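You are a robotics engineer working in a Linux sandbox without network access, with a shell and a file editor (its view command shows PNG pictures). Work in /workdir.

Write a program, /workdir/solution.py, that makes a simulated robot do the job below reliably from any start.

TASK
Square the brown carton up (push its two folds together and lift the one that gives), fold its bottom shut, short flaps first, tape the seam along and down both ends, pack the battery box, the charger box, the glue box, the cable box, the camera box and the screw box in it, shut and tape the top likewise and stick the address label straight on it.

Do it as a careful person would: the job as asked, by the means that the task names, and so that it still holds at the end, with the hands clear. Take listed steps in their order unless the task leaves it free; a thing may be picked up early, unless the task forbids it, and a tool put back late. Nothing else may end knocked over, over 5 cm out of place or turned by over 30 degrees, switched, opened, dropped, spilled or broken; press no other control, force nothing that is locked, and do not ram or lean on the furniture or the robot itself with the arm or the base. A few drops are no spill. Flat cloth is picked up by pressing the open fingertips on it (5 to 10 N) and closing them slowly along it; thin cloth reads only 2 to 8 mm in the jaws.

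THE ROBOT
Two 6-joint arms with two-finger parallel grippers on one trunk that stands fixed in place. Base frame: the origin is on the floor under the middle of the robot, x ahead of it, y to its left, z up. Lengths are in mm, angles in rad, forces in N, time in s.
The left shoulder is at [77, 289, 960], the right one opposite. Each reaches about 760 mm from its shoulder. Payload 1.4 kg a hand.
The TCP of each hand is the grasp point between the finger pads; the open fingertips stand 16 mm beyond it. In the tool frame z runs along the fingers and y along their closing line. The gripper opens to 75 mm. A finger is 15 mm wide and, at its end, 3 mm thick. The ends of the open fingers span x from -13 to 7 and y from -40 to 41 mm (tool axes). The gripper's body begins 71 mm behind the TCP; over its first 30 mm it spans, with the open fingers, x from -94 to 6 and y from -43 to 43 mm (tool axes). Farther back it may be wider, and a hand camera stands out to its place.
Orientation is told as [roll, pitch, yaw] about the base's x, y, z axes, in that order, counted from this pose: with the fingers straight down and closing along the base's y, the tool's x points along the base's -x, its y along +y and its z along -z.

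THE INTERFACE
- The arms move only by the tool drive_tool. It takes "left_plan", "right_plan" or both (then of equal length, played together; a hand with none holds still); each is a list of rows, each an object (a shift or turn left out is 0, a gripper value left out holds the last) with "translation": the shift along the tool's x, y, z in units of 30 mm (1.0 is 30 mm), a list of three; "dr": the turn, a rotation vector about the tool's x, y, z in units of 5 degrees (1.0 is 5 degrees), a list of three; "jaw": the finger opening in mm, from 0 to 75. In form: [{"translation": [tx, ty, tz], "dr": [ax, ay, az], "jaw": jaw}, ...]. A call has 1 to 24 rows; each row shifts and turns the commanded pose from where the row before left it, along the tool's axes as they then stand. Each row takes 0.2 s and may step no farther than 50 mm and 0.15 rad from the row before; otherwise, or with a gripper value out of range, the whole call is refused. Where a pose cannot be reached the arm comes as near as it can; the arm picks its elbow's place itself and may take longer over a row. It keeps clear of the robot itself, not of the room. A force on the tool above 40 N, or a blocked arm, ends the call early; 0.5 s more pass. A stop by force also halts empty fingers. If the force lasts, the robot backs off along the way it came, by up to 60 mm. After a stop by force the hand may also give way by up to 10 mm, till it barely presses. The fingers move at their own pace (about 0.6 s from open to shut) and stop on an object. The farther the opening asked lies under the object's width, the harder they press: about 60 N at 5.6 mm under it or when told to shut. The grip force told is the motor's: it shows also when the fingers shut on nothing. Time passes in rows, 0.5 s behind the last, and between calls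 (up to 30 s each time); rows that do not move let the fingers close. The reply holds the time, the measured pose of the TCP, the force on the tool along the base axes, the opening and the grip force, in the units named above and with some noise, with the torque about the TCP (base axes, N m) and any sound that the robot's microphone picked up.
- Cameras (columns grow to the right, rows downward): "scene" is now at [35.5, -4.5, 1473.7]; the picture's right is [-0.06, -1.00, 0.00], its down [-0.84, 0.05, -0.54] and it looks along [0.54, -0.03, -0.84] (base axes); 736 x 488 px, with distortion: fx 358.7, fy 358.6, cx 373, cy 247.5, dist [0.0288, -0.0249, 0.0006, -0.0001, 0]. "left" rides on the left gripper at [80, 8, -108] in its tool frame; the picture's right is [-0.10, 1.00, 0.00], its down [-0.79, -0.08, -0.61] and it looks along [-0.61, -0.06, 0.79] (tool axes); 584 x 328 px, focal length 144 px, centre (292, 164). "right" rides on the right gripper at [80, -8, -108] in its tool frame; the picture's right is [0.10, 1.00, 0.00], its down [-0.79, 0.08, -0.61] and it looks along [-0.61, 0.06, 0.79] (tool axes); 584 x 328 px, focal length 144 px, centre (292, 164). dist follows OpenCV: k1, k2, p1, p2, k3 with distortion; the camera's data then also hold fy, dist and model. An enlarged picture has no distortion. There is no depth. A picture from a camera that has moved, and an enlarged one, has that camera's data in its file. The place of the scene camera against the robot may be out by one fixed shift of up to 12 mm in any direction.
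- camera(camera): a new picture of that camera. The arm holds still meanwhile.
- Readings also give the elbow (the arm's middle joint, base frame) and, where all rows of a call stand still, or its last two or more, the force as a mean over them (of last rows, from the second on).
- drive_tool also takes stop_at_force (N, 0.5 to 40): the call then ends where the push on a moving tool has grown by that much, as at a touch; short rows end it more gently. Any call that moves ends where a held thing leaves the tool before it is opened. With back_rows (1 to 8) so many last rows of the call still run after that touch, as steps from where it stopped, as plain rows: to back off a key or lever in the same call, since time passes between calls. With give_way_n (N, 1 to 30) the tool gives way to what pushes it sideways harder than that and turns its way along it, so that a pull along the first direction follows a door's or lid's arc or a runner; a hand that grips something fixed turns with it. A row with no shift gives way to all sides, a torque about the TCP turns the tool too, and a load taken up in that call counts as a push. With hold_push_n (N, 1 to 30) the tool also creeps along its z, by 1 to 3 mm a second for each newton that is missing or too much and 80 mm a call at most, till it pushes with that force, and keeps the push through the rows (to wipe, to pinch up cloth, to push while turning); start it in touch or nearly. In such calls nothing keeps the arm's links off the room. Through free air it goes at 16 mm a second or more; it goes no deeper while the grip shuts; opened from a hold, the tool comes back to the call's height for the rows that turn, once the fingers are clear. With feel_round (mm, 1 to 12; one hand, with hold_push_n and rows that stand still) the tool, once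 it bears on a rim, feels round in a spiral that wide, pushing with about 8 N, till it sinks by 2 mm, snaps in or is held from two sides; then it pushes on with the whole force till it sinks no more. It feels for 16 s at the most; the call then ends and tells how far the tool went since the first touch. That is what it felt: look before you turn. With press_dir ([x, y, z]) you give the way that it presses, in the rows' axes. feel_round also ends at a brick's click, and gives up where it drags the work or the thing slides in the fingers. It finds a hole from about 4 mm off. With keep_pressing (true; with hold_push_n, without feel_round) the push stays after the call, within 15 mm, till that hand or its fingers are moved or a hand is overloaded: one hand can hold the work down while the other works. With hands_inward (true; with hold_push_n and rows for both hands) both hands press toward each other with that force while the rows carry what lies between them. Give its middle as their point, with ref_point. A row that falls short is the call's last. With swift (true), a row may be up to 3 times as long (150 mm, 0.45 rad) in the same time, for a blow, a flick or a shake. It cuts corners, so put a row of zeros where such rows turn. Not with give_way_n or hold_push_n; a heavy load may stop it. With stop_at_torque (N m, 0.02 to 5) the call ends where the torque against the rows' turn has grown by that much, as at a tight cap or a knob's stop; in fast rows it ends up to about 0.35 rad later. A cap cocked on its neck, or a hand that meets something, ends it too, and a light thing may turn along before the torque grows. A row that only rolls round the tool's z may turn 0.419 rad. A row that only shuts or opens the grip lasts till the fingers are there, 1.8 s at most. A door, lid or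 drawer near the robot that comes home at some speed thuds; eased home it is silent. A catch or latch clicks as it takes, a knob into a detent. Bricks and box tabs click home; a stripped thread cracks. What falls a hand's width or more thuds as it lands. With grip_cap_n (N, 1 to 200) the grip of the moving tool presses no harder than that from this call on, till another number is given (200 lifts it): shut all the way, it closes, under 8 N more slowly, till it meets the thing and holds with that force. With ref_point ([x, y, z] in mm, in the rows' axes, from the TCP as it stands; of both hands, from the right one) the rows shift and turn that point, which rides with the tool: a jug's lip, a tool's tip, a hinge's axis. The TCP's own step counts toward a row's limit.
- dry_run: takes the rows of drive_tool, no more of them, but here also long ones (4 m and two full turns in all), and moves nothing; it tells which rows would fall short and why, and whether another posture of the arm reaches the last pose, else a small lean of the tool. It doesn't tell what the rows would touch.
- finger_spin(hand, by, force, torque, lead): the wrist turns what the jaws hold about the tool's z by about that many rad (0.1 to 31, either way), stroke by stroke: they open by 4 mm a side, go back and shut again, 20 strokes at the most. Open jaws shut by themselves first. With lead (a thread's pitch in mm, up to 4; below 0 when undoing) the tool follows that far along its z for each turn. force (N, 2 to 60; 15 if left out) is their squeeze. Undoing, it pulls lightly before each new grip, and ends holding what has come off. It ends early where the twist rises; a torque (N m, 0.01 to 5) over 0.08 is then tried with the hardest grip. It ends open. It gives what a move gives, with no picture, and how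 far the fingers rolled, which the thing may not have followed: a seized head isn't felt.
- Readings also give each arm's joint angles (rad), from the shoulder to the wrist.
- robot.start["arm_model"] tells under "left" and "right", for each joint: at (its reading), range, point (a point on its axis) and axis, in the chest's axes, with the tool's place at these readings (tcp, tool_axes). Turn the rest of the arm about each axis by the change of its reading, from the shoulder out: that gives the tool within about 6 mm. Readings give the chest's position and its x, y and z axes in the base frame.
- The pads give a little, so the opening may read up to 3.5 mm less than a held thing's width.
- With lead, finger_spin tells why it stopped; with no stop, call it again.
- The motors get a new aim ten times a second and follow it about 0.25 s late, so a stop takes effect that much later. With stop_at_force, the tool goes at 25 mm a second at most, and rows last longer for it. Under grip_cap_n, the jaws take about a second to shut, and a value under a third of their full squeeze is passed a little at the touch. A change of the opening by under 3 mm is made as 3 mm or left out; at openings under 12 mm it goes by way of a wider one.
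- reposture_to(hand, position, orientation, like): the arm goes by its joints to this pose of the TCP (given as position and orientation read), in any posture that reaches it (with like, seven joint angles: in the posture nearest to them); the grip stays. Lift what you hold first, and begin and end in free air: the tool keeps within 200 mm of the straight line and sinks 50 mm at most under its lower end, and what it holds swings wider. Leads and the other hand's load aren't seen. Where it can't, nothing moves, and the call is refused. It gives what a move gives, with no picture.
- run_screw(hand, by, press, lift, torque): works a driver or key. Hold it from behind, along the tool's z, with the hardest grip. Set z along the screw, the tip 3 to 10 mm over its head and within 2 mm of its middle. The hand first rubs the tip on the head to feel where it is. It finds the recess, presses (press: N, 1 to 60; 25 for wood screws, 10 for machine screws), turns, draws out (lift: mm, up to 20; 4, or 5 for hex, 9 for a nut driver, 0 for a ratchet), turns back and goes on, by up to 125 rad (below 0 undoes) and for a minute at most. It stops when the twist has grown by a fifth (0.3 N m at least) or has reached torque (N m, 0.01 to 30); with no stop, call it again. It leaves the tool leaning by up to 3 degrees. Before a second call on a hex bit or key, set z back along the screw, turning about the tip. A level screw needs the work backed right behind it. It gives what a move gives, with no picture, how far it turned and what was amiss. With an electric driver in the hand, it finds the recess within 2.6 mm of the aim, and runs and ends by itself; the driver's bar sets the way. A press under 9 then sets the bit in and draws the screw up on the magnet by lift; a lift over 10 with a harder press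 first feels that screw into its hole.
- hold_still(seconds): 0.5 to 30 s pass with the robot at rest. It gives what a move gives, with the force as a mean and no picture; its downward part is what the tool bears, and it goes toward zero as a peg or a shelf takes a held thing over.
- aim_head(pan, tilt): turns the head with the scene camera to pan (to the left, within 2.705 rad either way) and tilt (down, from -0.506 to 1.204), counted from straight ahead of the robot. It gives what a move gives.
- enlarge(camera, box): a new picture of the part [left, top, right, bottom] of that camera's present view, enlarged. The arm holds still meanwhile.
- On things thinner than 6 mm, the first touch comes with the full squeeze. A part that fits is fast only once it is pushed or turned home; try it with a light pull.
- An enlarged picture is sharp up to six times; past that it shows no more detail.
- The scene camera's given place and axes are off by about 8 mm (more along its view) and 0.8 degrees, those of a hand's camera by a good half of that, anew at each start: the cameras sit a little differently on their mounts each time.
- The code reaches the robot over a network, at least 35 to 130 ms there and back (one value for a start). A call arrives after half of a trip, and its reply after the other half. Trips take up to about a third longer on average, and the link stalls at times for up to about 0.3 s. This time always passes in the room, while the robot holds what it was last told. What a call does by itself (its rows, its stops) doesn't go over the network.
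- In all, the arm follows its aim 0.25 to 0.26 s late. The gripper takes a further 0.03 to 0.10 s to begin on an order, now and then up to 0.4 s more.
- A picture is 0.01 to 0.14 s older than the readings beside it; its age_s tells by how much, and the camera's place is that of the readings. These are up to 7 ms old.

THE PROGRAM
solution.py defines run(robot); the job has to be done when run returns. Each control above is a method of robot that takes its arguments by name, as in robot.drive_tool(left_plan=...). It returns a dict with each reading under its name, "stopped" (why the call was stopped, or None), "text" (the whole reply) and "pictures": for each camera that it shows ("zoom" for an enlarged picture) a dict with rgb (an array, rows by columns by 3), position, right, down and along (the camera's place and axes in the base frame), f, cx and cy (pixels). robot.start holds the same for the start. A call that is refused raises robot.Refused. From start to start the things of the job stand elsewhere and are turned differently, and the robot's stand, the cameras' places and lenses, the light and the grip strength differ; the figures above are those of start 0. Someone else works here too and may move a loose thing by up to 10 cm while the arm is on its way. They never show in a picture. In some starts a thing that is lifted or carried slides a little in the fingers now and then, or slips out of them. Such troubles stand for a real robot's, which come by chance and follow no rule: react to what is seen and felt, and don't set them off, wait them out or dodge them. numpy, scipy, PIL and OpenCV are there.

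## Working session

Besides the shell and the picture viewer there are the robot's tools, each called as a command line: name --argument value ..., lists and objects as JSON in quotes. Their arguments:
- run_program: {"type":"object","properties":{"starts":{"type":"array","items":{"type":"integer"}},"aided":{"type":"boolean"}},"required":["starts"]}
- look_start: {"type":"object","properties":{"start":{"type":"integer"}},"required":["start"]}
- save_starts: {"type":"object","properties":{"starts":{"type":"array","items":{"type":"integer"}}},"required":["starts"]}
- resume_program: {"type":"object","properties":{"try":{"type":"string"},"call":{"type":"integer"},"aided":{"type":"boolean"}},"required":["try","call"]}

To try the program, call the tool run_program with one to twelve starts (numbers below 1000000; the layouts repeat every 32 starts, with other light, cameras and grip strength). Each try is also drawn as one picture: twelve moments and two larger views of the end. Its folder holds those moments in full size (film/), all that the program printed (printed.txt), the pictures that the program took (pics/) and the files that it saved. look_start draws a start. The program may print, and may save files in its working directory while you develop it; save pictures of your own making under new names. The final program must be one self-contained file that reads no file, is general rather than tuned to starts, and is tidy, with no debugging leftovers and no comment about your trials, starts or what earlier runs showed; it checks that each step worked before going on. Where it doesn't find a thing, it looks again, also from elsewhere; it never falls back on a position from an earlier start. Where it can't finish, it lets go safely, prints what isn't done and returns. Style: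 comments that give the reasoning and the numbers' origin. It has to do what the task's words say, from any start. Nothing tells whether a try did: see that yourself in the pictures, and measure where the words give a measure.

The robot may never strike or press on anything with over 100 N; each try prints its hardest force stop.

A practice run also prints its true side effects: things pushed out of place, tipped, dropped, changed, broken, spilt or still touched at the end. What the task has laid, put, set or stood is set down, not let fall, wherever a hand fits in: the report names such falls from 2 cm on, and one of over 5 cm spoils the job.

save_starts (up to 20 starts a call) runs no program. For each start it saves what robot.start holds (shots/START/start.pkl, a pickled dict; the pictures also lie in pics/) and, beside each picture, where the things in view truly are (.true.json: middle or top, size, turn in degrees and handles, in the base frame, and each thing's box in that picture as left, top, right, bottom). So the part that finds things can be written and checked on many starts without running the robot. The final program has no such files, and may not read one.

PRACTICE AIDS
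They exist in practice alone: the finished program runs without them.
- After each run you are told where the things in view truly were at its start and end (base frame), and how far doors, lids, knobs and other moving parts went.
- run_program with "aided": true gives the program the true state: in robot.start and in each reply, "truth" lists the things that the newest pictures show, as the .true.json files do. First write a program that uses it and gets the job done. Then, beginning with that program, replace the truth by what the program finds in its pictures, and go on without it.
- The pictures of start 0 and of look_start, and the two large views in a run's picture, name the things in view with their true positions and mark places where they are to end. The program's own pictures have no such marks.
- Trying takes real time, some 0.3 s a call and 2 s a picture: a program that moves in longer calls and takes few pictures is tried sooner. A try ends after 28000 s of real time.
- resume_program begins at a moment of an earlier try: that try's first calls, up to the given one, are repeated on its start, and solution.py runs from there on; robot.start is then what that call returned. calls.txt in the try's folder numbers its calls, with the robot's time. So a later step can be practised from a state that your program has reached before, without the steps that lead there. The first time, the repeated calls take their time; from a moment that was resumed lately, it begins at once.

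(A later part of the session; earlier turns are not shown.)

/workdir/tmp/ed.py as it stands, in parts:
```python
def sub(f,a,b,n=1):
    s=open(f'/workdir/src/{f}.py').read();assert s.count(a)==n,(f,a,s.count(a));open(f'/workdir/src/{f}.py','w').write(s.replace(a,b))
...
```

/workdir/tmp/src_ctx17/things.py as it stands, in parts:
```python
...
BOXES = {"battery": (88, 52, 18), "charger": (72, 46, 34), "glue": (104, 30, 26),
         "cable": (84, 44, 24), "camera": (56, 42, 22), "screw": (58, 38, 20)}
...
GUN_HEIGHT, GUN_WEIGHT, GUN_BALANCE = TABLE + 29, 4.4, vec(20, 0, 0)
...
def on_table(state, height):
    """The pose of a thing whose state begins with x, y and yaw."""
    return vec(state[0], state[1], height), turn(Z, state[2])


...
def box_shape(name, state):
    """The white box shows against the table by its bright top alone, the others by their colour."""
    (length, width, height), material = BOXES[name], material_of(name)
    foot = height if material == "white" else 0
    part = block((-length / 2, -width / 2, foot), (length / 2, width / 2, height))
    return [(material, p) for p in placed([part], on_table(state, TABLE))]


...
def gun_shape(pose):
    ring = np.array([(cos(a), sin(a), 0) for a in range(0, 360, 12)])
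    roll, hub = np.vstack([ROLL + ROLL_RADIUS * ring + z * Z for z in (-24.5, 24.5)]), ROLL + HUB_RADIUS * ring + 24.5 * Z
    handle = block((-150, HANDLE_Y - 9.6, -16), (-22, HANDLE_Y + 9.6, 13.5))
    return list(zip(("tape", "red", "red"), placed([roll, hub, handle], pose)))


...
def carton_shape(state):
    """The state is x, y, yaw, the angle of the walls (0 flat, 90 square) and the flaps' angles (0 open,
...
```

```bash
cd /workdir && cat mk.sh && sed -n 1,175p src/things.py && wc -l src/*.py
```

```text
#!/bin/bash
# mk.sh [extra files]: build solution.py from src (+ dev extras)
cd /workdir; ./build.sh src/core.py src/bot.py src/things.py src/see.py src/find.py src/room.py src/poses.py src/scene.py src/plan.py src/job.py "$@"


# ---------------------------------------------------------------- the things' shapes

CORNERS = np.array(list(itertools.product((0, 1), repeat=3)), float)
# Length, width and height, in the order of packing.
BOXES = {"battery": (88, 52, 18), "charger": (72, 46, 34), "glue": (104, 30, 26),
         "cable": (84, 44, 24), "camera": (56, 42, 22), "screw": (58, 38, 20)}
# The carton: half its inner length and width, half a wall's height, flap length and card thickness.
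HALF_LONG, HALF_WIDE, HALF_HIGH, FLAP, CARD = 120.0, 85.0, 51.0, 86.0, 3.6
# Height of the walls' middle when it rests on a long wall, the open top flaps, the other wall, the bottom.
MIDDLE = TABLE + vec(HALF_WIDE + CARD, HALF_HIGH + FLAP - 1, HALF_WIDE + CARD, HALF_HIGH + 1.5)
# Height of the shut flaps when the carton is upside down, and when it is upright.
TOP = {tipped: MIDDLE[tipped] + HALF_HIGH + 3 for tipped in (1, 3)}
WALLS, TIPPED = 3, 12
CARTON_WEIGHT, BOX_WEIGHT = 1.5, 0.8
BOARD, BOARD_LEAN = (420.0, 297.0), 25.0
# The label juts 22 mm from its feeder. The fingertips take the first 12, and it stays straight for 26 beyond them.
LABEL, LABEL_HEIGHT, LABEL_GRIP, LABEL_STIFF = (114.0, 76.0), 815.0, -45.0, 26.0
# The tape gun, seen from above with the handle toward -x, from the middle of its bounding box.
ROLL, ROLL_RADIUS, HUB_RADIUS, ROLLER, HANDLE_Y = vec(36.5, 10, 0), 53.5, 37.0, vec(142.5, -49, 0), -17.0
GUN_HEIGHT, GUN_WEIGHT, GUN_BALANCE = TABLE + 29, 4.4, vec(20, 0, 0)
# Where the fingers hold it, in its own frame. Only with the camera toward the gun's head does the arm reach the whole seam.
CARRY_POINT = vec(-70, HANDLE_Y, 0)
TAPE_GRIP = vec(-55, HANDLE_Y, 0), leaning(0, 0, 0, 180)


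def block(low, high):
    return np.asarray(low, float) + CORNERS * np.subtract(high, low)


def on_table(state, height):
    """The pose of a thing whose state begins with x, y and yaw."""
    return vec(state[0], state[1], height), turn(Z, state[2])


def placed(parts, pose):
    return [part @ pose[1].T + pose[0] for part in parts]


def material_of(box):
    return "white" if box == "charger" else box


def box_shape(name, state):
    """The white box shows against the table by its bright top alone, the others by their colour."""
    (length, width, height), material = BOXES[name], material_of(name)
    foot = height if material == "white" else 0
    part = block((-length / 2, -width / 2, foot), (length / 2, width / 2, height))
    return [(material, p) for p in placed([part], on_table(state, TABLE))]


def label_shape(state):
    """The state is x, y, yaw and height."""
    half = vec(*LABEL, 0) / 2
    return [("white", p) for p in placed([block(-half, half)], on_table(state, state[3]))]


def board_shape(state):
    half = BOARD[0] / 2
    foot, K = on_table(state, TABLE)
    return [("white", p) for p in placed([block((0, -half, 0), (3, half, BOARD[1]))], (foot, K @ turn(Y, BOARD_LEAN)))]


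def gun_shape(pose):
    ring = np.array([(cos(a), sin(a), 0) for a in range(0, 360, 12)])
    roll, hub = np.vstack([ROLL + ROLL_RADIUS * ring + z * Z for z in (-24.5, 24.5)]), ROLL + HUB_RADIUS * ring + 24.5 * Z
    handle = block((-150, HANDLE_Y - 9.6, -16), (-22, HANDLE_Y + 9.6, 13.5))
    return list(zip(("tape", "red", "red"), placed([roll, hub, handle], pose)))


def finger_shape(pose):
    """The shut fingers as their own camera sees them: half widths along the tool's z, on the side toward it."""
    rungs = np.array([[(7, y, z), (7, -y, z)] for y, z in ((1.2, 10.1), (6.2, -16.5), (22.9, -56.7))])
    return [("black", p) for p in placed([np.vstack(rungs[:2]), np.vstack(rungs[1:])], pose)]


def carton_shape(state):
    """The state is x, y, yaw, the angle of the walls (0 flat, 90 square) and the flaps' angles (0 open,
    90 shut): left, back, right and front at the bottom, then at the top. The carton begins lying on its
    front wall, bottom toward -x; the last entry tells how often it has been tipped away from the robot."""
    tipped = round(state[TIPPED])
    lean = 2 * HALF_WIDE * vec(0, -cos(state[3]), sin(state[3]))
    hinges = [vec(0, HALF_LONG, -HALF_WIDE), vec(0, HALF_LONG, -HALF_WIDE) + lean,
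              vec(0, -HALF_LONG, -HALF_WIDE) + lean, vec(0, -HALF_LONG, -HALF_WIDE)]
    parts = []
    for side in range(4):
        start, run = hinges[side], hinges[(side + 1) % 4] - hinges[side]
        along = unit(run)
        out, high = np.cross(along, X), HALF_HIGH - (4 if side % 2 == 0 else 0)
        parts.append(start - high * X + CORNERS @ [2 * high * X, run, CARD * out])
        for end, angle in ((-1, state[4 + side]), (1, state[8 + side])):
            edge, face = end * cos(angle) * X - sin(angle) * out, end * sin(angle) * X + cos(angle) * out
            root = start + 3 * along + end * high * X + CARD / 2 * (out - face)
            parts.append(root + CORNERS @ [FLAP * edge, run - 6 * along, CARD * face])
    middle, K = on_table(state, MIDDLE[tipped])
    return [("card", p) for p in placed(parts, (middle, K @ turn(Y, 90 * tipped)))]


@functools.lru_cache(64)
def shape_of(name, *state):
    if name in BOXES:
        return box_shape(name, state)
    if name == "gun":
        return gun_shape(on_table(state, GUN_HEIGHT))
    return {"carton": carton_shape, "label": label_shape, "board": board_shape}[name](state)
   241 src/bot.py
   152 src/core.py
   110 src/dbg.py
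   119 src/dev.py
    85 src/find.py
   794 src/job.py
   231 src/plan.py
   201 src/poses.py
    97 src/room.py
   288 src/scene.py
   213 src/see.py
   106 src/things.py
  2637 total
```

```bash
cd /workdir && cat tmp/c7.py && cat tmp/ed.py && grep -n "BOXES" src/*.py
```

```text
__name__='x'
exec(open('/workdir/tmp/rf.py').read())
d,R=rec('104_start19')
for n,w,vs,names,free,plays,share,after in R['fits']:
    if names==['camera'] and n in (87,90,93):
        v=view_of(d,R,vs[0]); sc=Scene.__new__(Scene); sc.world=w; sc.see_which_side_up('camera',v); print(share,BOXES['camera'],fit(w,[v],names,free,plays),w['camera'])
def sub(f,a,b,n=1):
    s=open(f'/workdir/src/{f}.py').read();assert s.count(a)==n,(f,a,s.count(a));open(f'/workdir/src/{f}.py','w').write(s.replace(a,b))
def between(f,a,b,new):
    s=open(f'/workdir/src/{f}.py').read();i=s.index(a);j=s.index(b,i+1);open(f'/workdir/src/{f}.py','w').write(s[:i]+new+s[j:])
src/dbg.py:90:        for k in ('carton', 'gun', 'label', *BOXES): log(k, self.world[k][:3], true_of(k))
src/job.py:128:        if name in BOXES and too_high > 8 and not seen_free:
src/job.py:170:            if name in BOXES and max(marks) < 0.35:
src/job.py:207:        for limit, names in ((0, ("gun", *BOXES)), (0.6, BOXES)):
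src/job.py:739:        if self.holds("left") and self.held["left"][0] in BOXES:
src/job.py:749:                *((f"pack the {name} box", functools.partial(self.pack, name)) for name in BOXES),
src/plan.py:128:            for name in BOXES:
src/plan.py:181:        scene, (length, width, _) = self.scene, BOXES[name]
src/poses.py:72:        length, width, height = BOXES[name]
src/poses.py:92:    length, _, height = BOXES[name]
src/poses.py:103:    return tip_at(vec(*place[:2], TABLE + BOXES[name][2] + above), leaning(heading(place - SHOULDER["left"]), lean, 0, 75))
src/poses.py:117:    across = 21.0 if name == "gun" else BOXES[name][1 if abs(grasp[1][1, 1]) > 0.7 else 0]
src/poses.py:130:    height = TABLE + 2 * CARD + sum(BOXES[other][2] for other in under) + BOXES[name][1] / 2 * abs(sin(lean))
src/scene.py:24:        self.world.update({name: np.zeros(3) for name in ("gun", *BOXES)}, slip=np.zeros(6),
src/scene.py:97:                if name in BOXES:
src/scene.py:108:        """A box that has fallen or toppled may lie on its side. BOXES is given its size as it lies."""
src/scene.py:110:            BOXES[name] = size
src/scene.py:113:        height, width, length = sorted(BOXES[name])
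src/scene.py:115:        BOXES[name] = on_its_side if share(on_its_side) > max(share(flat) + 0.15, 0.6) else flat
src/scene.py:123:        before = {name: self.world[name] for name in BOXES if name in self.on_table}
src/scene.py:145:        world, marks = self.world, ["carton", *BOXES]
src/scene.py:150:        for name in ("gun", "carton", "label", *BOXES):
src/scene.py:153:        views = [self.look_closer("carton", "gun"), self.look_closer("label", *BOXES)]
src/scene.py:181:        if name in BOXES:
src/scene.py:182:            return (*on_table(state, TABLE + BOXES[name][2] / 2), vec(*BOXES[name]) / 2)
src/things.py:7:BOXES = {"battery": (88, 52, 18), "charger": (72, 46, 34), "glue": (104, 30, 26),
src/things.py:47:    (length, width, height), material = BOXES[name], material_of(name)
src/things.py:102:    if name in BOXES:
```

```bash
cd /workdir && cat src/scene.py && grep -n "shape_of" src/*.py
```

```text
# ---------------------------------------------------------------- what is where

# Here the arms are out of the scene camera's way.
REST = both(lambda hand: (vec(150, 540 * SIDE[hand], 1000), leaning(60 * SIDE[hand], 0, 0)))
# Pan and tilt of the head: the first shows the whole table, the others are for a second look.
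HEAD = ((-0.15, 1.0), (0.2, 1.0), (-0.5, 0.95))
# Fingertip places and leanings from which the left hand looks at the table (mirrored for the right one).
# They turn every joint far enough to tell its zero from the others'.
SURVEY = (((330, 260, 900), (-20, 0, 0, 0)), ((400, 130, 880), (-30, 5, 0, -70)), ((400, 60, 900), (-35, 10, 0, 70)),
          ((430, -20, 900), (-45, 25, 25, 0)), ((350, 120, 900), (-30, 10, -35, 20)), ((450, 60, 930), (-40, 65, 0, 90)),
          ((280, 120, 900), (-45, -12, 0, -30)), ((400, 80, 900), (0, 20, -42, 0)))
# A thing counts as seen when this share of its outline lies on edges of the right colour; less will do where a hand hides some of it.
SEEN, GLIMPSED = 0.5, 0.4


class Scene:
    """What is known about the things on the table, and moves that keep clear of them."""

    def __init__(self, robot, arms):
        self.robot, self.arms, self.grey = robot, arms, {}
        self.world = {key: np.zeros(len(spread)) for key, spread in ERRORS.items()}
        self.world.update({name: np.zeros(3) for name in ("gun", *BOXES)}, slip=np.zeros(6),
                          label=vec(0, 0, 0, LABEL_HEIGHT), carton=vec(0, 0, 0, 2, *[0] * 9))
        self.on_table, self.feeder, self.overview = set(), None, None

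    def look(self, camera, box=None):
        if box is None:
            picture = self.robot.camera(camera=camera)["pictures"][camera]
        else:
            picture = self.robot.enlarge(camera=camera, box=box)["pictures"]["zoom"]
        view = View(picture, camera, self.arms.reply)
        # The cameras keep their exposure, so the table's grey is measured once.
        if camera not in self.grey:
            self.grey[camera] = view.table_grey(self.world)
        view.balance(self.grey[camera])
        if camera == "scene":
            view.hide(np.vstack([arm_balls(hand, self.arms.pose(hand), self.arms.width(hand)) for hand in HANDS]), self.world)
        return view

    def look_closer(self, *names):
        """An enlarged scene picture of these things, with 20 px to spare around them."""
        self.overview.q = both(lambda hand: read_joints(self.arms.reply, hand))
        corners = np.vstack([points for name in names for _, points in self.overview.shape(name, self.world)])
        pixels, size = self.overview.pixels(corners, self.world), vec(*self.overview.light.shape[::-1])
        half = size / 2 * np.clip(((np.ptp(pixels, axis=0) + 40) / size).max(), 0.2, 1)
        middle = np.clip((pixels.min(0) + pixels.max(0)) / 2, half, size - half)
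        return self.look("scene", [int(edge) for edge in (*(middle - half), *(middle + half))])

    def aim(self, pan, tilt):
        self.robot.aim_head(pan=pan, tilt=tilt)
        self.overview = self.look("scene")

    def locate(self, name, views, spread=(15, 15, 8), play=25, least=SEEN):
        """Correct a thing's state from these views. False, with the state as it was, if it is not there."""
        before = self.world[name]
        if fit(self.world, views, [name], {name: spread}, (play, 10, 4)) > least:
            return True
        self.world[name] = before
        return False

    def locate_under(self, hand, name):
        """The same with the camera of the hand above it, which hides some of it. Seen from afar, its turn may be
        well off; the gun's about its roll."""
        view, before, pivot = self.look(hand), self.world[name], ROLL * (name == "gun")
        guesses = [vec(*(local(before, *pivot) - turn(Z, before[2] + turned) @ pivot)[:2], before[2] + turned)
                   for turned in (0, 10, -10, 20, -20, 30, -30, 40, -40)]
        found, share = self.best_match(name, guesses, view, (15, 15, 8), (15, 10, 4), 0.6)
        if share > GLIMPSED:
            self.world[name] = found
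        return share > GLIMPSED

    def best_match(self, name, guesses, view, spread, plays, enough):
        """The state that fits best when begun from these guesses, the earlier ones first, and its share."""
        best = -1.0
        for guess in guesses:
            trial = {**self.world, name: guess}
            share = fit(trial, [view], [name], {name: spread}, plays)
            if share > best + 0.03:
                best, found = share, trial[name]
            if best > enough:
                break
        return found, best

    def seek(self, name, fresh=True):
        """Seek a flat thing on the whole table, if need be with the head turned elsewhere."""
        for aim in HEAD:
            fresh = fresh or aim != HEAD[0]
            if fresh:
                self.aim(*aim)
            place, score = search(self.overview, self.world, name, (self.on_table | {"board"}) - {name})
            self.world[name] = np.r_[place, self.world[name][3:]]
            found = score > 0.3
            if found:
                view = self.look_closer(name) if fresh else self.overview
                if name in BOXES:
                    self.see_which_side_up(name, view)
                found = self.locate(name, [view], (25, 25, 12), 40)
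            if found:
                break
        if aim != HEAD[0]:
            self.aim(*HEAD[0])
        self.on_table = self.on_table | {name} if found else self.on_table - {name}
        return found

    def see_which_side_up(self, name, view):
        """A box that has fallen or toppled may lie on its side. BOXES is given its size as it lies."""
        def share(size):
            BOXES[name] = size
            return self.best_match(name, [self.world[name]], view, (25, 25, 12), (40, 10, 4), 1)[1]

        height, width, length = sorted(BOXES[name])
        flat, on_its_side = (length, width, height), (length, height, width)
        BOXES[name] = on_its_side if share(on_its_side) > max(share(flat) + 0.15, 0.6) else flat

    def find(self, name, fresh=True):
        if not self.seek(name, fresh):
            raise Failed(f"the {name} is not in sight")

    def moved_boxes(self):
        """The boxes that someone has moved on the table. One that is seen nowhere counts as hidden where it was."""
        before = {name: self.world[name] for name in BOXES if name in self.on_table}
        view = before and self.look_closer(*before)
        for name, place in before.items():
            if not (self.locate(name, [view]) or self.seek(name)) or np.linalg.norm((self.world[name] - place)[:2]) < 15:
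                self.world[name] = place
                self.on_table.add(name)
        return [name for name, place in before.items() if self.world[name] is not place]

    def turn_right_way_round(self, view):
        """The flat carton's upper layer has a dark slot 170 mm from its left fold and 240 from its right one."""
        state = self.world["carton"]

        def darkness(y):
            line = [[local(state, x, y + across, TABLE + 13) for across in range(-9, 10)] for x in (-120, -100, -80, 80, 100, 120)]
            return -np.nanmean(np.min(lookup(view.light, view.pixels(np.array(line), self.world)), axis=1))

        if darkness(-HALF_LONG) > darkness(HALF_LONG - 2 * HALF_WIDE):
            self.world["carton"] = np.r_[local(state, 0, -2 * HALF_WIDE, 0)[:2], wrap(state[2] + 180), state[3:]]

    def survey(self):
        """Find everything, then let both hands look at it: one fit of all the pictures gives the things' places
        together with the errors of the cameras and the arms."""
        world, marks = self.world, ["carton", *BOXES]
        self.rest()
        self.aim(*HEAD[0])
        world["table"] = find_table(self.overview, world)
        world["board"] = find_board(self.overview, world)
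        for name in ("gun", "carton", "label", *BOXES):
            self.find(name, fresh=False)
        self.feeder = world["label"][:3]
        views = [self.look_closer("carton", "gun"), self.look_closer("label", *BOXES)]
        self.turn_right_way_round(views[0])
        for hand in HANDS:
            own, mirror = [], vec(SIDE[hand], 1, SIDE[hand], SIDE[hand])
            for (x, y, z), lean in SURVEY:
                self.go(hand, tip_at(vec(x, y if hand == "left" else -y - 80, z), leaning(*mirror * lean)))
                own.append(self.look(hand))
            self.rest(hand)
            fit(world, own, marks + ["fingers"], {key: ERRORS[key] for key in (hand, hand + " camera")}, (40, 20, 10))
            views += own
        if fit(world, views, marks + ["fingers"], {**ERRORS, **dict.fromkeys(marks, (30, 30, 10))}, (8, 5, 3)) < 0.6:
            raise Failed("the cameras do not agree on where the things are")
        for hand in HANDS:
            self.arms.arm[hand].calibrate(world[hand])
        world["table"], world["board"] = find_table(self.overview, world), find_board(self.overview, world)
        if not (self.locate("gun", views[:1]) and self.locate("label", views[1:2])):
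            raise Failed("the tape gun or the label is not where it was first seen")
        self.feeder = world["label"][:3]

    def fixtures(self):
        """The blocks that stay: the board, made thick, and the feeder with the label that juts from it."""
        if self.feeder is None:
            return []
        middle, K, half = cuboid(shape_of("board", *self.world["board"]), turn(Z, self.world["board"][2]) @ turn(Y, BOARD_LEAN))
        return [(middle + 40 * K[:, 0], K, half + 40 * X), (local(self.feeder, 14, 0, TABLE + 38), turn(Z, self.feeder[2]), vec(72, 60, 38))]

    def block_of(self, name, state=None):
        state = self.world[name] if state is None else state
        if name in BOXES:
            return (*on_table(state, TABLE + BOXES[name][2] / 2), vec(*BOXES[name]) / 2)
        if name == "gun":
            return (*on_table(state, GUN_HEIGHT), vec(155, 64, 29))
        return cuboid(shape_of(name, *state), turn(Z, state[2]))

    def blocks(self, *but):
        return self.fixtures() + [self.block_of(name) for name in self.on_table - {"label", *but}]

    def obstacles(self, name):
        """The blocks to be minded in getting at a thing; it does no harm if the hand brushes the flat carton."""
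        return self.blocks(name, *["carton"] * int(self.world["carton"][WALLS] < 10))

    def room(self, hand, pose, blocks, push=(0, 0, 0), jaw=0.0, carried=None):
        """1 or more where a pose is well within reach and clear of the blocks, below 0 where it may touch one, below -1
        where it cannot be taken. The robot tests its stand against the command, which lies beyond the pose by the bend
        of the joints."""
        arm = self.arms.arm[hand]
        q = arm.joints(*pose)
        if slack(q) < 0:
            return slack(q) / 0.1 - 1
        q = q + arm.bend(q, vec(*push))
        return min(slack(q) / 0.1, (gap_to_stand(hand, pose_for(hand, q)) - arm.off_the_stand) / 10,
                   gap(arm_balls(hand, pose, jaw, arm.carried if carried is None else carried), blocks) / 12)

    def go(self, hand, pose, jaw=None, but=()):
        """A free move: straight in the joints if that is clear, else raised, else drawn in toward the shoulder."""
        arms, arm = self.arms, self.arms.arm[hand]
        start, end, drawn_in = arm.q, arm.joints(*pose), arm.joints(*REST[hand])
        # In free air the hand need not be exact, so it may go a little beyond what the plans allow.
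        if slack(end) < -0.08:
            raise Failed(f"the {hand} hand cannot reach {np.round(pose[0])}")
        other = HANDS[hand == "left"]
        other_arm = arm_balls(other, arms.goal(other), arms.width(other), arms.arm[other].carried)
        blocks, width = self.blocks(*but) + [TABLE_TOP], max(arms.width(hand), jaw or 0)
        pace = 0.6 if len(arm.carried) else 1.0

        def raised(q, by):
            return np.clip(q + vec(0, -by, 0, by, 0, 0), np.minimum(q, LOW + 0.05), np.maximum(q, HIGH - 0.05))

        def rating(route):
            path = [arm.goal] + arms.arc(hand, route, 0.6)
            gaps = np.array([min(gap(balls, blocks), gap_between(balls, other_arm) - 20, gap_to_stand(hand, step))
                             for step in path for balls in [arm_balls(hand, step, width, arm.carried)]])
            # 20 mm are wanted, except near an end that has less itself.
            steps = np.arange(len(path))
            return 1.2 + (gaps - np.minimum(20, np.minimum(gaps[0] + 4 * steps, gaps[-1] + 4 * steps[::-1]))).min() / 10

        routes = [[start, end]] + [[start, raised(start, a), raised(end, b), end]
                                   for a, b in ((0, 0.15), (0.15, 0), (0.15, 0.15), (0, 0.3), (0.3, 0), (0.3, 0.3), (0.5, 0.5))]
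        routes += [[start, raised(start, a), np.r_[start[0], drawn_in[1:]], np.r_[end[0], drawn_in[1:]], raised(end, a), end] for a in (0.2, 0.4)]
        route, mark = best_of(routes, rating)
        if mark < -1.5:
            raise Failed(f"the {hand} hand has no clear way to {np.round(pose[0])}")
        arm.trim[:] = 0
        arms.play({hand: arms.arc(hand, route, pace)}, jaw=None if jaw is None else {hand: jaw}, push={hand: np.zeros(3)})

    def rest(self, *hands):
        for hand in hands or HANDS:
            if apart(self.arms.goal(hand), REST[hand])[0] > 30 or self.arms.width(hand) > 5:
                self.go(hand, REST[hand], jaw=0)

    def see_carton(self, *others):
        """Look at the standing carton, which may also be in one of the other given states. Unless nearly all of an
        outline fits, seek it at the middle of the brown patch too, turned either way; the best match counts."""
        state = self.world["carton"]
        # Only the uppermost flaps move, and these only till they are shut for good.
        uppermost = np.repeat([round(state[TIPPED]) == tipped for tipped in (1, 3)], 4)
        spread = (15, 15, 8, 6, *12 * (uppermost & (state[4:12] != 90)))

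        found, share = self.best_match("carton", (state, *others), self.look_closer("carton"), spread, (25, 10, 4), 0.96)
        if share > 0.85:
            self.world["carton"] = found
            return
        self.aim(*HEAD[0])
        card = from_above(self.overview, self.world, self.overview.likeliest("card"), TABLE + 90)
        brown = patches(over_table(self.world) & (card > 0.5), 130 ** 2)
        guesses = [np.r_[brown[0].mean(0), guess[2] + turned, guess[3:]] for guess in (state, *others) for turned in range(-45, 46, 15) if brown]
        self.world["carton"] = self.best_match("carton", (state, *guesses), self.overview, (50, 50, 12, 25, *spread[4:]), (60, 25, 10, 4), 0.96)[0]
        if not self.locate("carton", [self.look_closer("carton")], spread, least=0.65):
            self.world["carton"] = state
            raise Failed("the carton is not in sight as it should be")

    def sees_inside(self, name):
        """Whether the left hand, over the open carton, sees that box's colour on 6 square cm of its inside."""
        view = self.look("left")
        spots = np.array([[local(self.world["carton"], a, b, TABLE + 30) for a in range(-80, 81, 3)] for b in range(-110, 111, 3)])
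        like = lookup(view.likeliest(material_of(name)).astype(np.float32), view.pixels(spots, self.world))
        return np.sum(like > 0.4) * 3 ** 2 > 600

    def sees_tape(self, top):
        """Whether the card is redder in the middle than beside it, all along the seam and down both end walls. The
        tape's ratio of red to green is 8 to 23 % above the card's, except where it glints: there it is brighter."""
        place, from_head = self.world["carton"], self.look_closer("carton")
        self.go("right", peering_pose(place, top))
        from_hand = self.look("right")
        self.rest("right")

        def colour(view, stations, *asides):
            points = np.array([[local(place, aside, *station) for aside in asides] for station in stations])
            return lookup(np.log(view.rgb + 1), view.pixels(points, self.world)).mean(1)

        def taped(view, stations, glint=math.inf):
            red, green, _ = (colour(view, stations, -11, -7, 7, 11) - colour(view, stations, -60, -45, 45, 60)).T
            return np.all((red - green > 0.04) | (red > glint))

        near, far = ([(end * (HALF_LONG + CARD), top - down) for down in (18, 32)] for end in (1, -1))
        return taped(from_head, [(along, top) for along in range(-100, 101, 25)], 0.12) and taped(from_head, near) and taped(from_hand, far)
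src/find.py:63:        return shape_of(name, 0, 0, yaw, *world[name][3:])
src/scene.py:176:        middle, K, half = cuboid(shape_of("board", *self.world["board"]), turn(Z, self.world["board"][2]) @ turn(Y, BOARD_LEAN))
src/scene.py:185:        return cuboid(shape_of(name, *state), turn(Z, state[2]))
src/see.py:61:        return shape_of(name, *world[name])
src/things.py:101:def shape_of(name, *state):
```

```bash
cd /workdir && python3 - <<'E'
exec(open('tmp/ed.py').read())
sub('things','''@functools.lru_cache(64)
def shape_of(name, *state):
    if name in BOXES:
        return box_shape(name, state)
    if name == "gun":
        return gun_shape(on_table(state, GUN_HEIGHT))
    return {"carton": carton_shape, "label": label_shape, "board": board_shape}[name](state)''','''def shape_of(name, *state):
    if name in BOXES:
        return box_shape(name, state)
    if name == "gun":
        return gun_shape(on_table(state, GUN_HEIGHT))
    return {"carton": carton_shape, "label": label_shape, "board": board_shape}[name](state)''')
sub('things','def carton_shape(state):','@functools.lru_cache(64)\ndef carton_shape(state):')
sub('things','# Length, width and height, in the order of packing.','# Length, width and height as they lie, in the order of packing.')
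E
grep -n "carton_shape" src/*.py; OMP_NUM_THREADS=1 python3 -W ignore tmp/c7.py; cat src/poses.py
```

```text
src/things.py:79:def carton_shape(state):
src/things.py:106:    return {"carton": carton_shape, "label": label_shape, "board": board_shape}[name](state)
0.4583333333333333 (56, 22, 42) 0.98989898989899 [617.4 122.3  60.9]
0.27 (56, 22, 42) 1.0 [615.1 120.9  61.1]
0.37755102040816324 (56, 22, 42) 0.9901960784313726 [619.8 124.4  60.9]


# ---------------------------------------------------------------- the hands' poses at the carton

def ledge_pose(place, ahead, height):
    """The left fingertip's corner at the near edge of the flat carton, leant so far that the rising flap misses
    it; leant more to the right where the carton is hard to reach."""
    return tip_at(local(place, ahead, -16, height), leaning(place[2], 34, -np.clip(25 - (place[1] + 150) / 4, 25, 45), 90), TIP_CORNER)


def lifting_pose(place, angle, table=TABLE + 2.5):
    """The right fingers as a wedge under the right fold; as that rises they move to the face of its wall."""
    R = leaning(place[2] - 12, 10, 40)
    at_fold = local(place, -35, -HALF_LONG - 172 * cos(angle), table + 2 + 172 * sin(angle)) + R[:, 2] * min(4 + angle, 25)
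    on_wall = local(place, -20, -HALF_LONG - 150 * cos(angle) - 8 * sin(angle), table + 2 + 150 * sin(angle) - 8 * cos(angle))
    return tip_at(at_fold + (on_wall - at_fold) * np.clip((angle - 60) / 30, 0, 1), R)


def poke_pose(hand, stop, lean, off=0.0):
    """A shut fingertip on an end wall. A stop is the point between the fingertips, the carton's yaw and how far it
    has been tipped; the lean is forward and inward."""
    (point, yaw, tipped), side = stop, SIDE[hand]
    return tip_at(point + turn(Z, yaw) @ Y * side * (HALF_LONG + 3 + off), leaning(yaw, lean[0] - tipped, -lean[1] * side))


def short_flap_pose(hand, place, top, angle, off=3.0):
    """A fingertip outside a short flap. Past 100 degrees it moves toward the crease and stands more upright,
    to stay clear of the end wall."""
    side, past = SIDE[hand], max(angle - 100, 0)
    arm = 68 - 0.3 * past
    point = local(place, 0, side * (HALF_LONG + 1 - arm * sin(angle) + off * cos(angle)), top - 4 + arm * cos(angle) + off * sin(angle))
    return tip_at(point, leaning(place[2], 5, -side * (28 - 0.3 * past), 90 * side))


def long_flap_pose(hand, place, top, angle, off=3.0):
    """The left fingertip outside the near long flap, the right one outside the far flap, leant as its reach needs."""
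    side, arm = SIDE[hand], 67 - 0.12 * max(angle - 50, 0)
    point = local(place, -side * (HALF_WIDE + 2 - arm * sin(angle) + off * cos(angle)), 5 * side - 5, top - 1 + arm * cos(angle) + off * sin(angle))
    forward = 10 if hand == "left" else np.clip(6 + (math.hypot(place[0] + 25, place[1] + 280) - 450) / 2.5, 6, 24)
    return tip_at(point, leaning(place[2], forward, -48 * side, 90 * side))


def straddle_pose(place, top, above):
    """The open left fingers astride the seam, one on each long flap. They stand as upright as the arm's reach
    allows: so they can press hardest."""
    lean = max(25 + (math.hypot(place[0] - 60, place[1] - 300) - 550) / 5, 21) + above / 6
    return tip_at(local(place, 0, 45, top + 1 + above), leaning(place[2], 0, -lean, 90), TIP_CORNER)


def pin_pose(place, top, above):
    """The left fingertip on the far flap, beside the roller's track."""
    return tip_at(local(place, 66, 30, top + above), leaning(place[2] - 142, 52, 0, -90))


def peering_pose(place, top):
    """The right hand beside the far right end wall, which the scene camera cannot see."""
    return tip_at(local(place, 30, -210, top), leaning(place[2], 60, 0))


def taping_pose(place, held, along, height, pitch, aside=0.0):
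    """The right hand level, across the seam, with the gun's head down and pitched toward the way it goes. The
    place given is the roller's; held is the gun's pose in the tool frame."""
    gun = tip_at(local(place, aside, along, height), leaning(place[2], 90, 0, pitch) @ TAPE_GRIP[1].T, ROLLER)
    return compose(gun, inverse(held))


def balls_of(name, pose):
    """Balls that cover a box or the gun at this pose."""
    if name == "gun":
        balls = np.array([(*ROLL, 56), (*ROLLER, 14), (*(ROLL + ROLLER) / 2, 30), (-110, HANDLE_Y, 0, 17), (-142, HANDLE_Y, 0, 17)])
    else:
        length, width, height = BOXES[name]
        balls = np.array([(x * (length - height), y * (width - height), height, height) for x in (-1, 0, 1) for y in (-1, 1)]) / 2
    return carried_along(balls, pose)


def hand_for(name):
    return "right" if name == "gun" else "left"


def frame_of(name, state):
    return on_table(state, GUN_HEIGHT if name == "gun" else TABLE)


def grasps_for(name, upright=False):
    """Tool poses in a thing's own frame, the plainest first. For packing only nearly upright ones will do; they hold
    a box 18 mm off its middle, so that the hand's bulk and its camera both fit between the carton's ends. A thing that
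    lies far off and crosswise is taken askew."""
    if name == "gun":
        others = [(skew, forward, roll) for skew in (0, 25, -25) for forward, roll in ((0, 0), (15, 0), (30, 0), (40, 0), (15, 180), (-15, 180), (-15, 0))]
        return [TAPE_GRIP] + [(CARRY_POINT, leaning(skew, forward, 0, roll)) for skew, forward, roll in others if not upright]
    length, _, height = BOXES[name]
    # Leant farther to the side, the higher finger would pass over the box.
    slants = itertools.product((0, 20, -20), (0, 9, -9))
    leans = [(0, 10, 0)] if upright else [(skew, f * s, side) for skew, side in slants for f in (0, 10, 20, 30, 40, 46, 53) for s in (1, -1)]
    yaws = (0, 180) if upright or length > 60 else (0, 180, 90, 270)
    return [tip_at(turn(Z, yaw) @ vec(18 * upright, 0, max(height - 15, 5 + 10 * abs(sin(forward)))), leaning(yaw + skew, forward, side))
            for skew, forward, side in leans for yaw in yaws]


def drawing_pose(name, place, lean, above=0.0):
    """The left fingertip on the middle of a box's top."""
    return tip_at(vec(*place[:2], TABLE + BOXES[name][2] + above), leaning(heading(place - SHOULDER["left"]), lean, 0, 75))


def skew_of(grasp):
    return wrap(heading(grasp[1][:, 1]), 90)


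def squared(grasp):
    """The grasp once the closing fingers have turned the thing square to them."""
    return grasp[0], turn(Z, -skew_of(grasp)) @ grasp[1]


def width_in(name, grasp):
    """How wide the thing is between the fingers, which cover some 30 mm of its length."""
    across = 21.0 if name == "gun" else BOXES[name][1 if abs(grasp[1][1, 1]) > 0.7 else 0]
    return (across + 30 * abs(sin(skew_of(grasp)))) / cos(skew_of(grasp))


# Where each box goes: how far ahead of the carton's middle, on which other box, and how far the hand leans for it
# to get its bulk past the wall. The ends stay free for the short flaps to swing in.
LANES = {"battery": (-3, (), 0), "charger": (54, (), 22), "glue": (-55, (), -14),
         "cable": (-3, ("battery",), 0), "camera": (50, ("charger",), 18), "screw": (-3, ("battery", "cable"), 0)}


def packing_pose(place, name, grasp):
    """The left hand lengthwise in the carton, camera to the left: only so does it fit in."""
    ahead, under, lean = LANES[name]
    height = TABLE + 2 * CARD + sum(BOXES[other][2] for other in under) + BOXES[name][1] / 2 * abs(sin(lean))
    K = turn(Z, place[2]) @ turn(Y, -lean) @ turn(Z, 90 if grasp[1][0, 0] > 0 else -90)
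    return compose((local(place, ahead, 0, height), K), grasp)


def entry_pose(place, lean):
    """A held box just over the open top flaps."""
    return tip_at(local(place, 0, -12, MIDDLE[3] + HALF_HIGH + FLAP + 42), leaning(place[2], lean * 2 / 3, -lean, 90))


def label_pose(place, along, height, roll, skew, lean=55):
    """One left finger over the label and one under it, pitched about its short side; skew brings the arm in from the left."""
    return tip_at(local(place, along, 0, height), turn(Z, place[2]) @ turn(Y, 90 - lean) @ leaning(skew, 90, 0, roll))


def label_spot(place):
    """On the near long flap, long side along the seam, as the board shows it."""
    return vec(*local(place, -42, 0, 0)[:2], place[2] - 90)


def dab_pose(spot, along, across, above=0.0):
    """The right fingertip on the label."""
    return tip_at(local(spot, along, across, TOP[3] + above), leaning(spot[2], -25, 25))


def poke_point(place, tipped, offset):
    """The point between the fingertips: so far from the walls' middle toward the top flaps."""
    return local(place, 0, 0, MIDDLE[tipped]) + turn(Z, place[2]) @ turn(Y, 90 * tipped) @ X * offset


def moving_way(start, end, tipped):
    """Stops that take the carton elsewhere, held over its centre of mass. On its taped bottom it is slid, as it may
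    be too heavy for the fingertips; else it is lifted a little, so that no open flap catches on the table."""
    a, b = (poke_point(place, tipped, (0, -10, 0, 18)[tipped]) for place in (start, end))
    way = [(a + (b - a) * t, start[2] + (end[2] - start[2]) * t, 0) for t in (0, 0.25, 0.5, 0.75, 1)]
    return way if tipped == 3 else [way[0], *((point + 7 * Z, yaw, 0) for point, yaw, _ in way), way[-1]]


def tipping_way(start, end, tipped):
    """Stops that turn the carton a quarter round its centre of mass, its lowest edge 20 mm over the table. It comes
    toward the robot before it goes aside, to pass the label feeder."""
    offset = 13 if tipped else 0
    a, b = poke_point(start, tipped, offset), poke_point(end, tipped + 1, offset)
    way = [(a, start[2], 0)]
    for angle in range(0, 91, 15):
        point = a + (b - a) * vec(sin(angle), angle / 90, 0)
        point[2] = TABLE + 20 + (a[2] - TABLE) * cos(angle) + (b[2] - TABLE) * sin(angle)
        way.append((point, start[2] + (end[2] - start[2]) * angle / 90, angle))
    return way + [(b - Z, end[2], 90)]


def swept_by(way):
    """Balls on the open tube's faces at each of these stops."""
    grid = np.array(list(itertools.product(np.linspace(-1, 1, 7), np.linspace(-1, 1, 7), (-1, 0, 1))))
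    points = np.vstack([point + grid * (HALF_HIGH + FLAP, HALF_LONG, HALF_WIDE) @ (turn(Z, yaw) @ turn(Y, angle)).T for point, yaw, angle in way])
    return np.column_stack([points, np.full(len(points), CARD)])


def squeeze_for(way):
    """Newtons on each end wall: turning the carton over in the air needs more than shifting it."""
    return 10.0 if way[-1][2] else 8.0


def flat_between(a, b, t):
    """The flat carton part of the way from one place to another, turning about its own middle."""
    start, end = local(a, 0, -HALF_WIDE, 0), local(b, 0, -HALF_WIDE, 0)
    yaw = a[2] + wrap(b[2] - a[2]) * t
    return vec(*local((*(start + (end - start) * t)[:2], yaw), 0, HALF_WIDE, 0)[:2], yaw)


def flat_footprint(place, left=HALF_LONG):
    return footprint(place, (-HALF_HIGH - FLAP, HALF_HIGH + FLAP), (-HALF_LONG - 2 * HALF_WIDE, left))
```

```bash
cd /workdir && ./mk.sh src/dbg.py tmp/x_a.py && wc -l solution.py && cat src/dbg.py | head -120 && cat tmp/x_a.py
```

```text
2534 solution.py


# ======== development logging (never part of the final file)
import copy, pickle, time, traceback
np.set_printoptions(precision=1, suppress=True, linewidth=250)
LOGF = open('log.txt', 'w'); REC = {'views': {}, 'fits': [], 'states': []}; TRUTH = {}; NOW = {'n': 0, 't': 0, 'depth': 0}
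def log(*a):
    print(f"[{NOW['n']:3d} {NOW['t']:4.0f}]" + ' ' * NOW['depth'], *a, file=LOGF, flush=True)
class Spy:
    def __init__(s, robot): s._r = robot; s.start = robot.start; s.Refused = robot.Refused
    def __getattr__(s, name):
        f = getattr(s._r, name)
        def g(**k):
            r = f(**k); NOW['n'] += 1; NOW['t'] = r.get('t', NOW['t'])
            for t in r.get('truth', []): TRUTH[t['name'].replace('brown carton ', '')] = dict(t, n=NOW['n'])
            return r
        return g
def true_of(name):
    if name == 'carton':
        s = ''
        if 'inside' in TRUTH: s += f"inside {TRUTH['inside'].get('top')} {TRUTH['inside'].get('yaw')} "
        for k, t in TRUTH.items():
            if 'now' in t and t['n'] == NOW['n'] and k != 'back wall': s += ''.join(w[0] for w in k.replace(' flap', '').split()) + f"={t['now']:.0f} "
        return s
    t = TRUTH.get({'gun': 'red tape gun', 'slip': 'red tape gun', 'label': 'address label'}.get(name, name + ' box'))
    return t and f"{t.get('centre')} {t.get('yaw')} tilt {t.get('tilt')} @{t['n']}"
_look = Scene.look
def look(self, camera, box=None):
    v = _look(self, camera, box); v.n = NOW['n']
    REC['views'][v.n] = {k: x for k, x in vars(v).items() if k not in ('rgb', 'light', 'tint', 'matches')}; REC['grey'] = self.grey
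    return v
Scene.look = look
_fit = fit
def fit(world, views, names, free, plays):
    before = copy.deepcopy(world); t0 = time.process_time(); share = _fit(world, views, names, free, plays)
    REC['fits'].append((NOW['n'], before, [v.n for v in views], names, free, plays, share, copy.deepcopy(world)))
    if names == ['carton'] and share < 0.8 and len(plays) > 3: pass
    elif len(names) == 1: log(f'FIT {names[0]} {share:.2f}', [v.n for v in views], world[names[0]], '| true', true_of(names[0]))
    else: log(f'FIT {share:.2f} cpu {time.process_time() - t0:.1f}', {k: world[k] for k in free if k in ERRORS})
    return share
WATCH = []
def true_roller(arms):
    g = TRUTH['red tape gun']; p, R = arms.pose('right'); c = np.array(g['centre']); d = unit(c - g['handles'][0]); z = -R[:, 2]; z = unit(z - d * (z @ d))
    gx = from_rotvec(-z * math.atan2(18, 93.5)) @ d
    return c + 141.5 * gx - 50.5 * np.cross(z, gx), gx
def watch_carton(arms): return '| ' + true_of('carton')
def watch_roller(arms):
    t = TRUTH['inside']; K = turn(Z, wrap(t['yaw'], 180) + 90); p, gx = true_roller(arms); g = K.T @ gx
    return f"| roller {np.round(K.T @ (p - t['top'])).astype(int)} g{math.degrees(math.atan2(g[1], -g[2])):.0f} skew{math.degrees(g[0]):.0f} in {t['top']} {t['yaw']}"
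def force_of(arms, h):
    a = arms.arm[h]; q = read_joints(arms.reply, h); c = joints_for(h, *a.sent)
    if c is None: return np.zeros(3)
    w = 1 / (stiction(q) * STIFFNESS); tau = (c - q - a.bend(q, 0 * Z)) * STIFFNESS
    return np.linalg.lstsq(a.lever(q, a.point) * w[:, None], tau * w, rcond=None)[0]
def lead_of(arms, h, sent):
    q = joints_for(h, *sent); d = apart(sent, read_pose(arms.reply, h))[0]
    j = 0 if q is None else np.abs(q - read_joints(arms.reply, h)).max()
    return f' LEAD{d:.0f}/{j:.2f}' if (d > 78 or j > 0.19) and np.any(arms.arm[h].push) else ''
_send = Arms.send
def send(self, commands, jaw, options):
    try: _send(self, commands, jaw, options)
    finally:
        r = self.reply
        log(f'm{len(commands) - 1}', *(f"{h[0]}:{np.round(self.spot(h)).astype(int)} lag{np.round(self.lag(h)).astype(int)} P{np.round(self.arm[h].push).astype(int)} w{self.width(h):.0f}{lead_of(self, h, commands[-1][h])}" for h in commands[0]),
            r['stopped'] or '', *(v for k, v in r.items() if 'sound' in k or 'heard' in k or 'reach' in k), *(w(self) for w in WATCH))
Arms.send = send
def traced(name, f):
    def g(self, *a, **k):
        log('>', name, *(x for x in a if isinstance(x, (str, int)) or (isinstance(x, np.ndarray) and x.size < 5))); NOW['depth'] += 1
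        try: return f(self, *a, **k)
        except Exception as e:
            log('EXC', name, repr(e)); raise
        finally: NOW['depth'] -= 1
    return g
for _n in ('look_round make_room take put park keep_room slide_flat hold_ledge square_once carry draw_near fold_short_flaps crease_long_flaps see_gun_in_hand shut_long_flaps lay_tape tape pack '
           'take_label stick_label return_gun back_off').split():
    if hasattr(Job, _n): setattr(Job, _n, traced(_n, getattr(Job, _n)))
STOP_AFTER = None
_attempt = Job.attempt
def attempt(self, name, step):
    log('=====', name)
    REC['states'].append((NOW['n'], name, pickle.dumps((self.world, {h: vars(a) for h, a in self.arms.arm.items()}, self.scene.on_table, self.scene.feeder, self.scene.grey,
                                                        self.held, self.packed, self.gun_home, self.plan and {k: v for k, v in vars(self.plan).items() if k != 'scene'}))))
    try: ok = _attempt(self, name, step)
    except Exception:
        log(traceback.format_exc()); print(traceback.format_exc()[-700:]); ok = False
    if name == 'look round' and ok:
        REC['world'] = copy.deepcopy(self.world); p = self.plan
        log('PLAN', p.tipping, p.taping, p.packing, p.squaring, 'table', self.world['table'].ravel(), 'board', self.world['board'])
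        for k in ('carton', 'gun', 'label', *BOXES): log(k, self.world[k][:3], true_of(k))
    pickle.dump(REC, open('rec.pkl', 'wb'))
    return ok and name != STOP_AFTER
Job.attempt = attempt
OLDS = None
_steps = Job.steps
def steps(self):
    s = _steps(self)
    if not OLDS: return s
    OLD = min(OLDS, key=lambda o: abs(o[0] - self.robot.start['t']))
    import base64
    world, arm, self.scene.on_table, self.scene.feeder, self.scene.grey, self.held, self.packed, self.gun_home, plan = pickle.loads(base64.b64decode(OLD[2]))
    self.world.update(world); self.plan = Plan.__new__(Plan); vars(self.plan).update(plan, scene=self.scene)
    for h in HANDS:
        vars(self.arms.arm[h]).update(arm[h]); log(h, 'off', apart(self.arms.pose(h), self.arms.goal(h)))
    self.scene.aim(*HEAD[0])
    return s[[name for name, _ in s].index(OLD[1]):]
Job.steps = steps
_run = run
def run(robot):
    _run(Spy(robot))
_sg=Job.see_gun_in_hand
def see_gun_in_hand(self):
    r=_sg(self);self.scene.look('scene');WATCH[:]=[watch_roller];return r
Job.see_gun_in_hand=see_gun_in_hand
_put=Job.put
def put(self,*a):
    WATCH[:]=[];_put(self,*a)
Job.put=put
_tp=Scene.sees_tape
def sees_tape(self,top):
    r=_tp(self,top);log('TAPE',r);return r
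Scene.sees_tape=sees_tape
_fs=Job.fold
def fold(self,*a):
    _fs(self,*a);log('FOLDED',true_of('carton'))
Job.fold=fold
```

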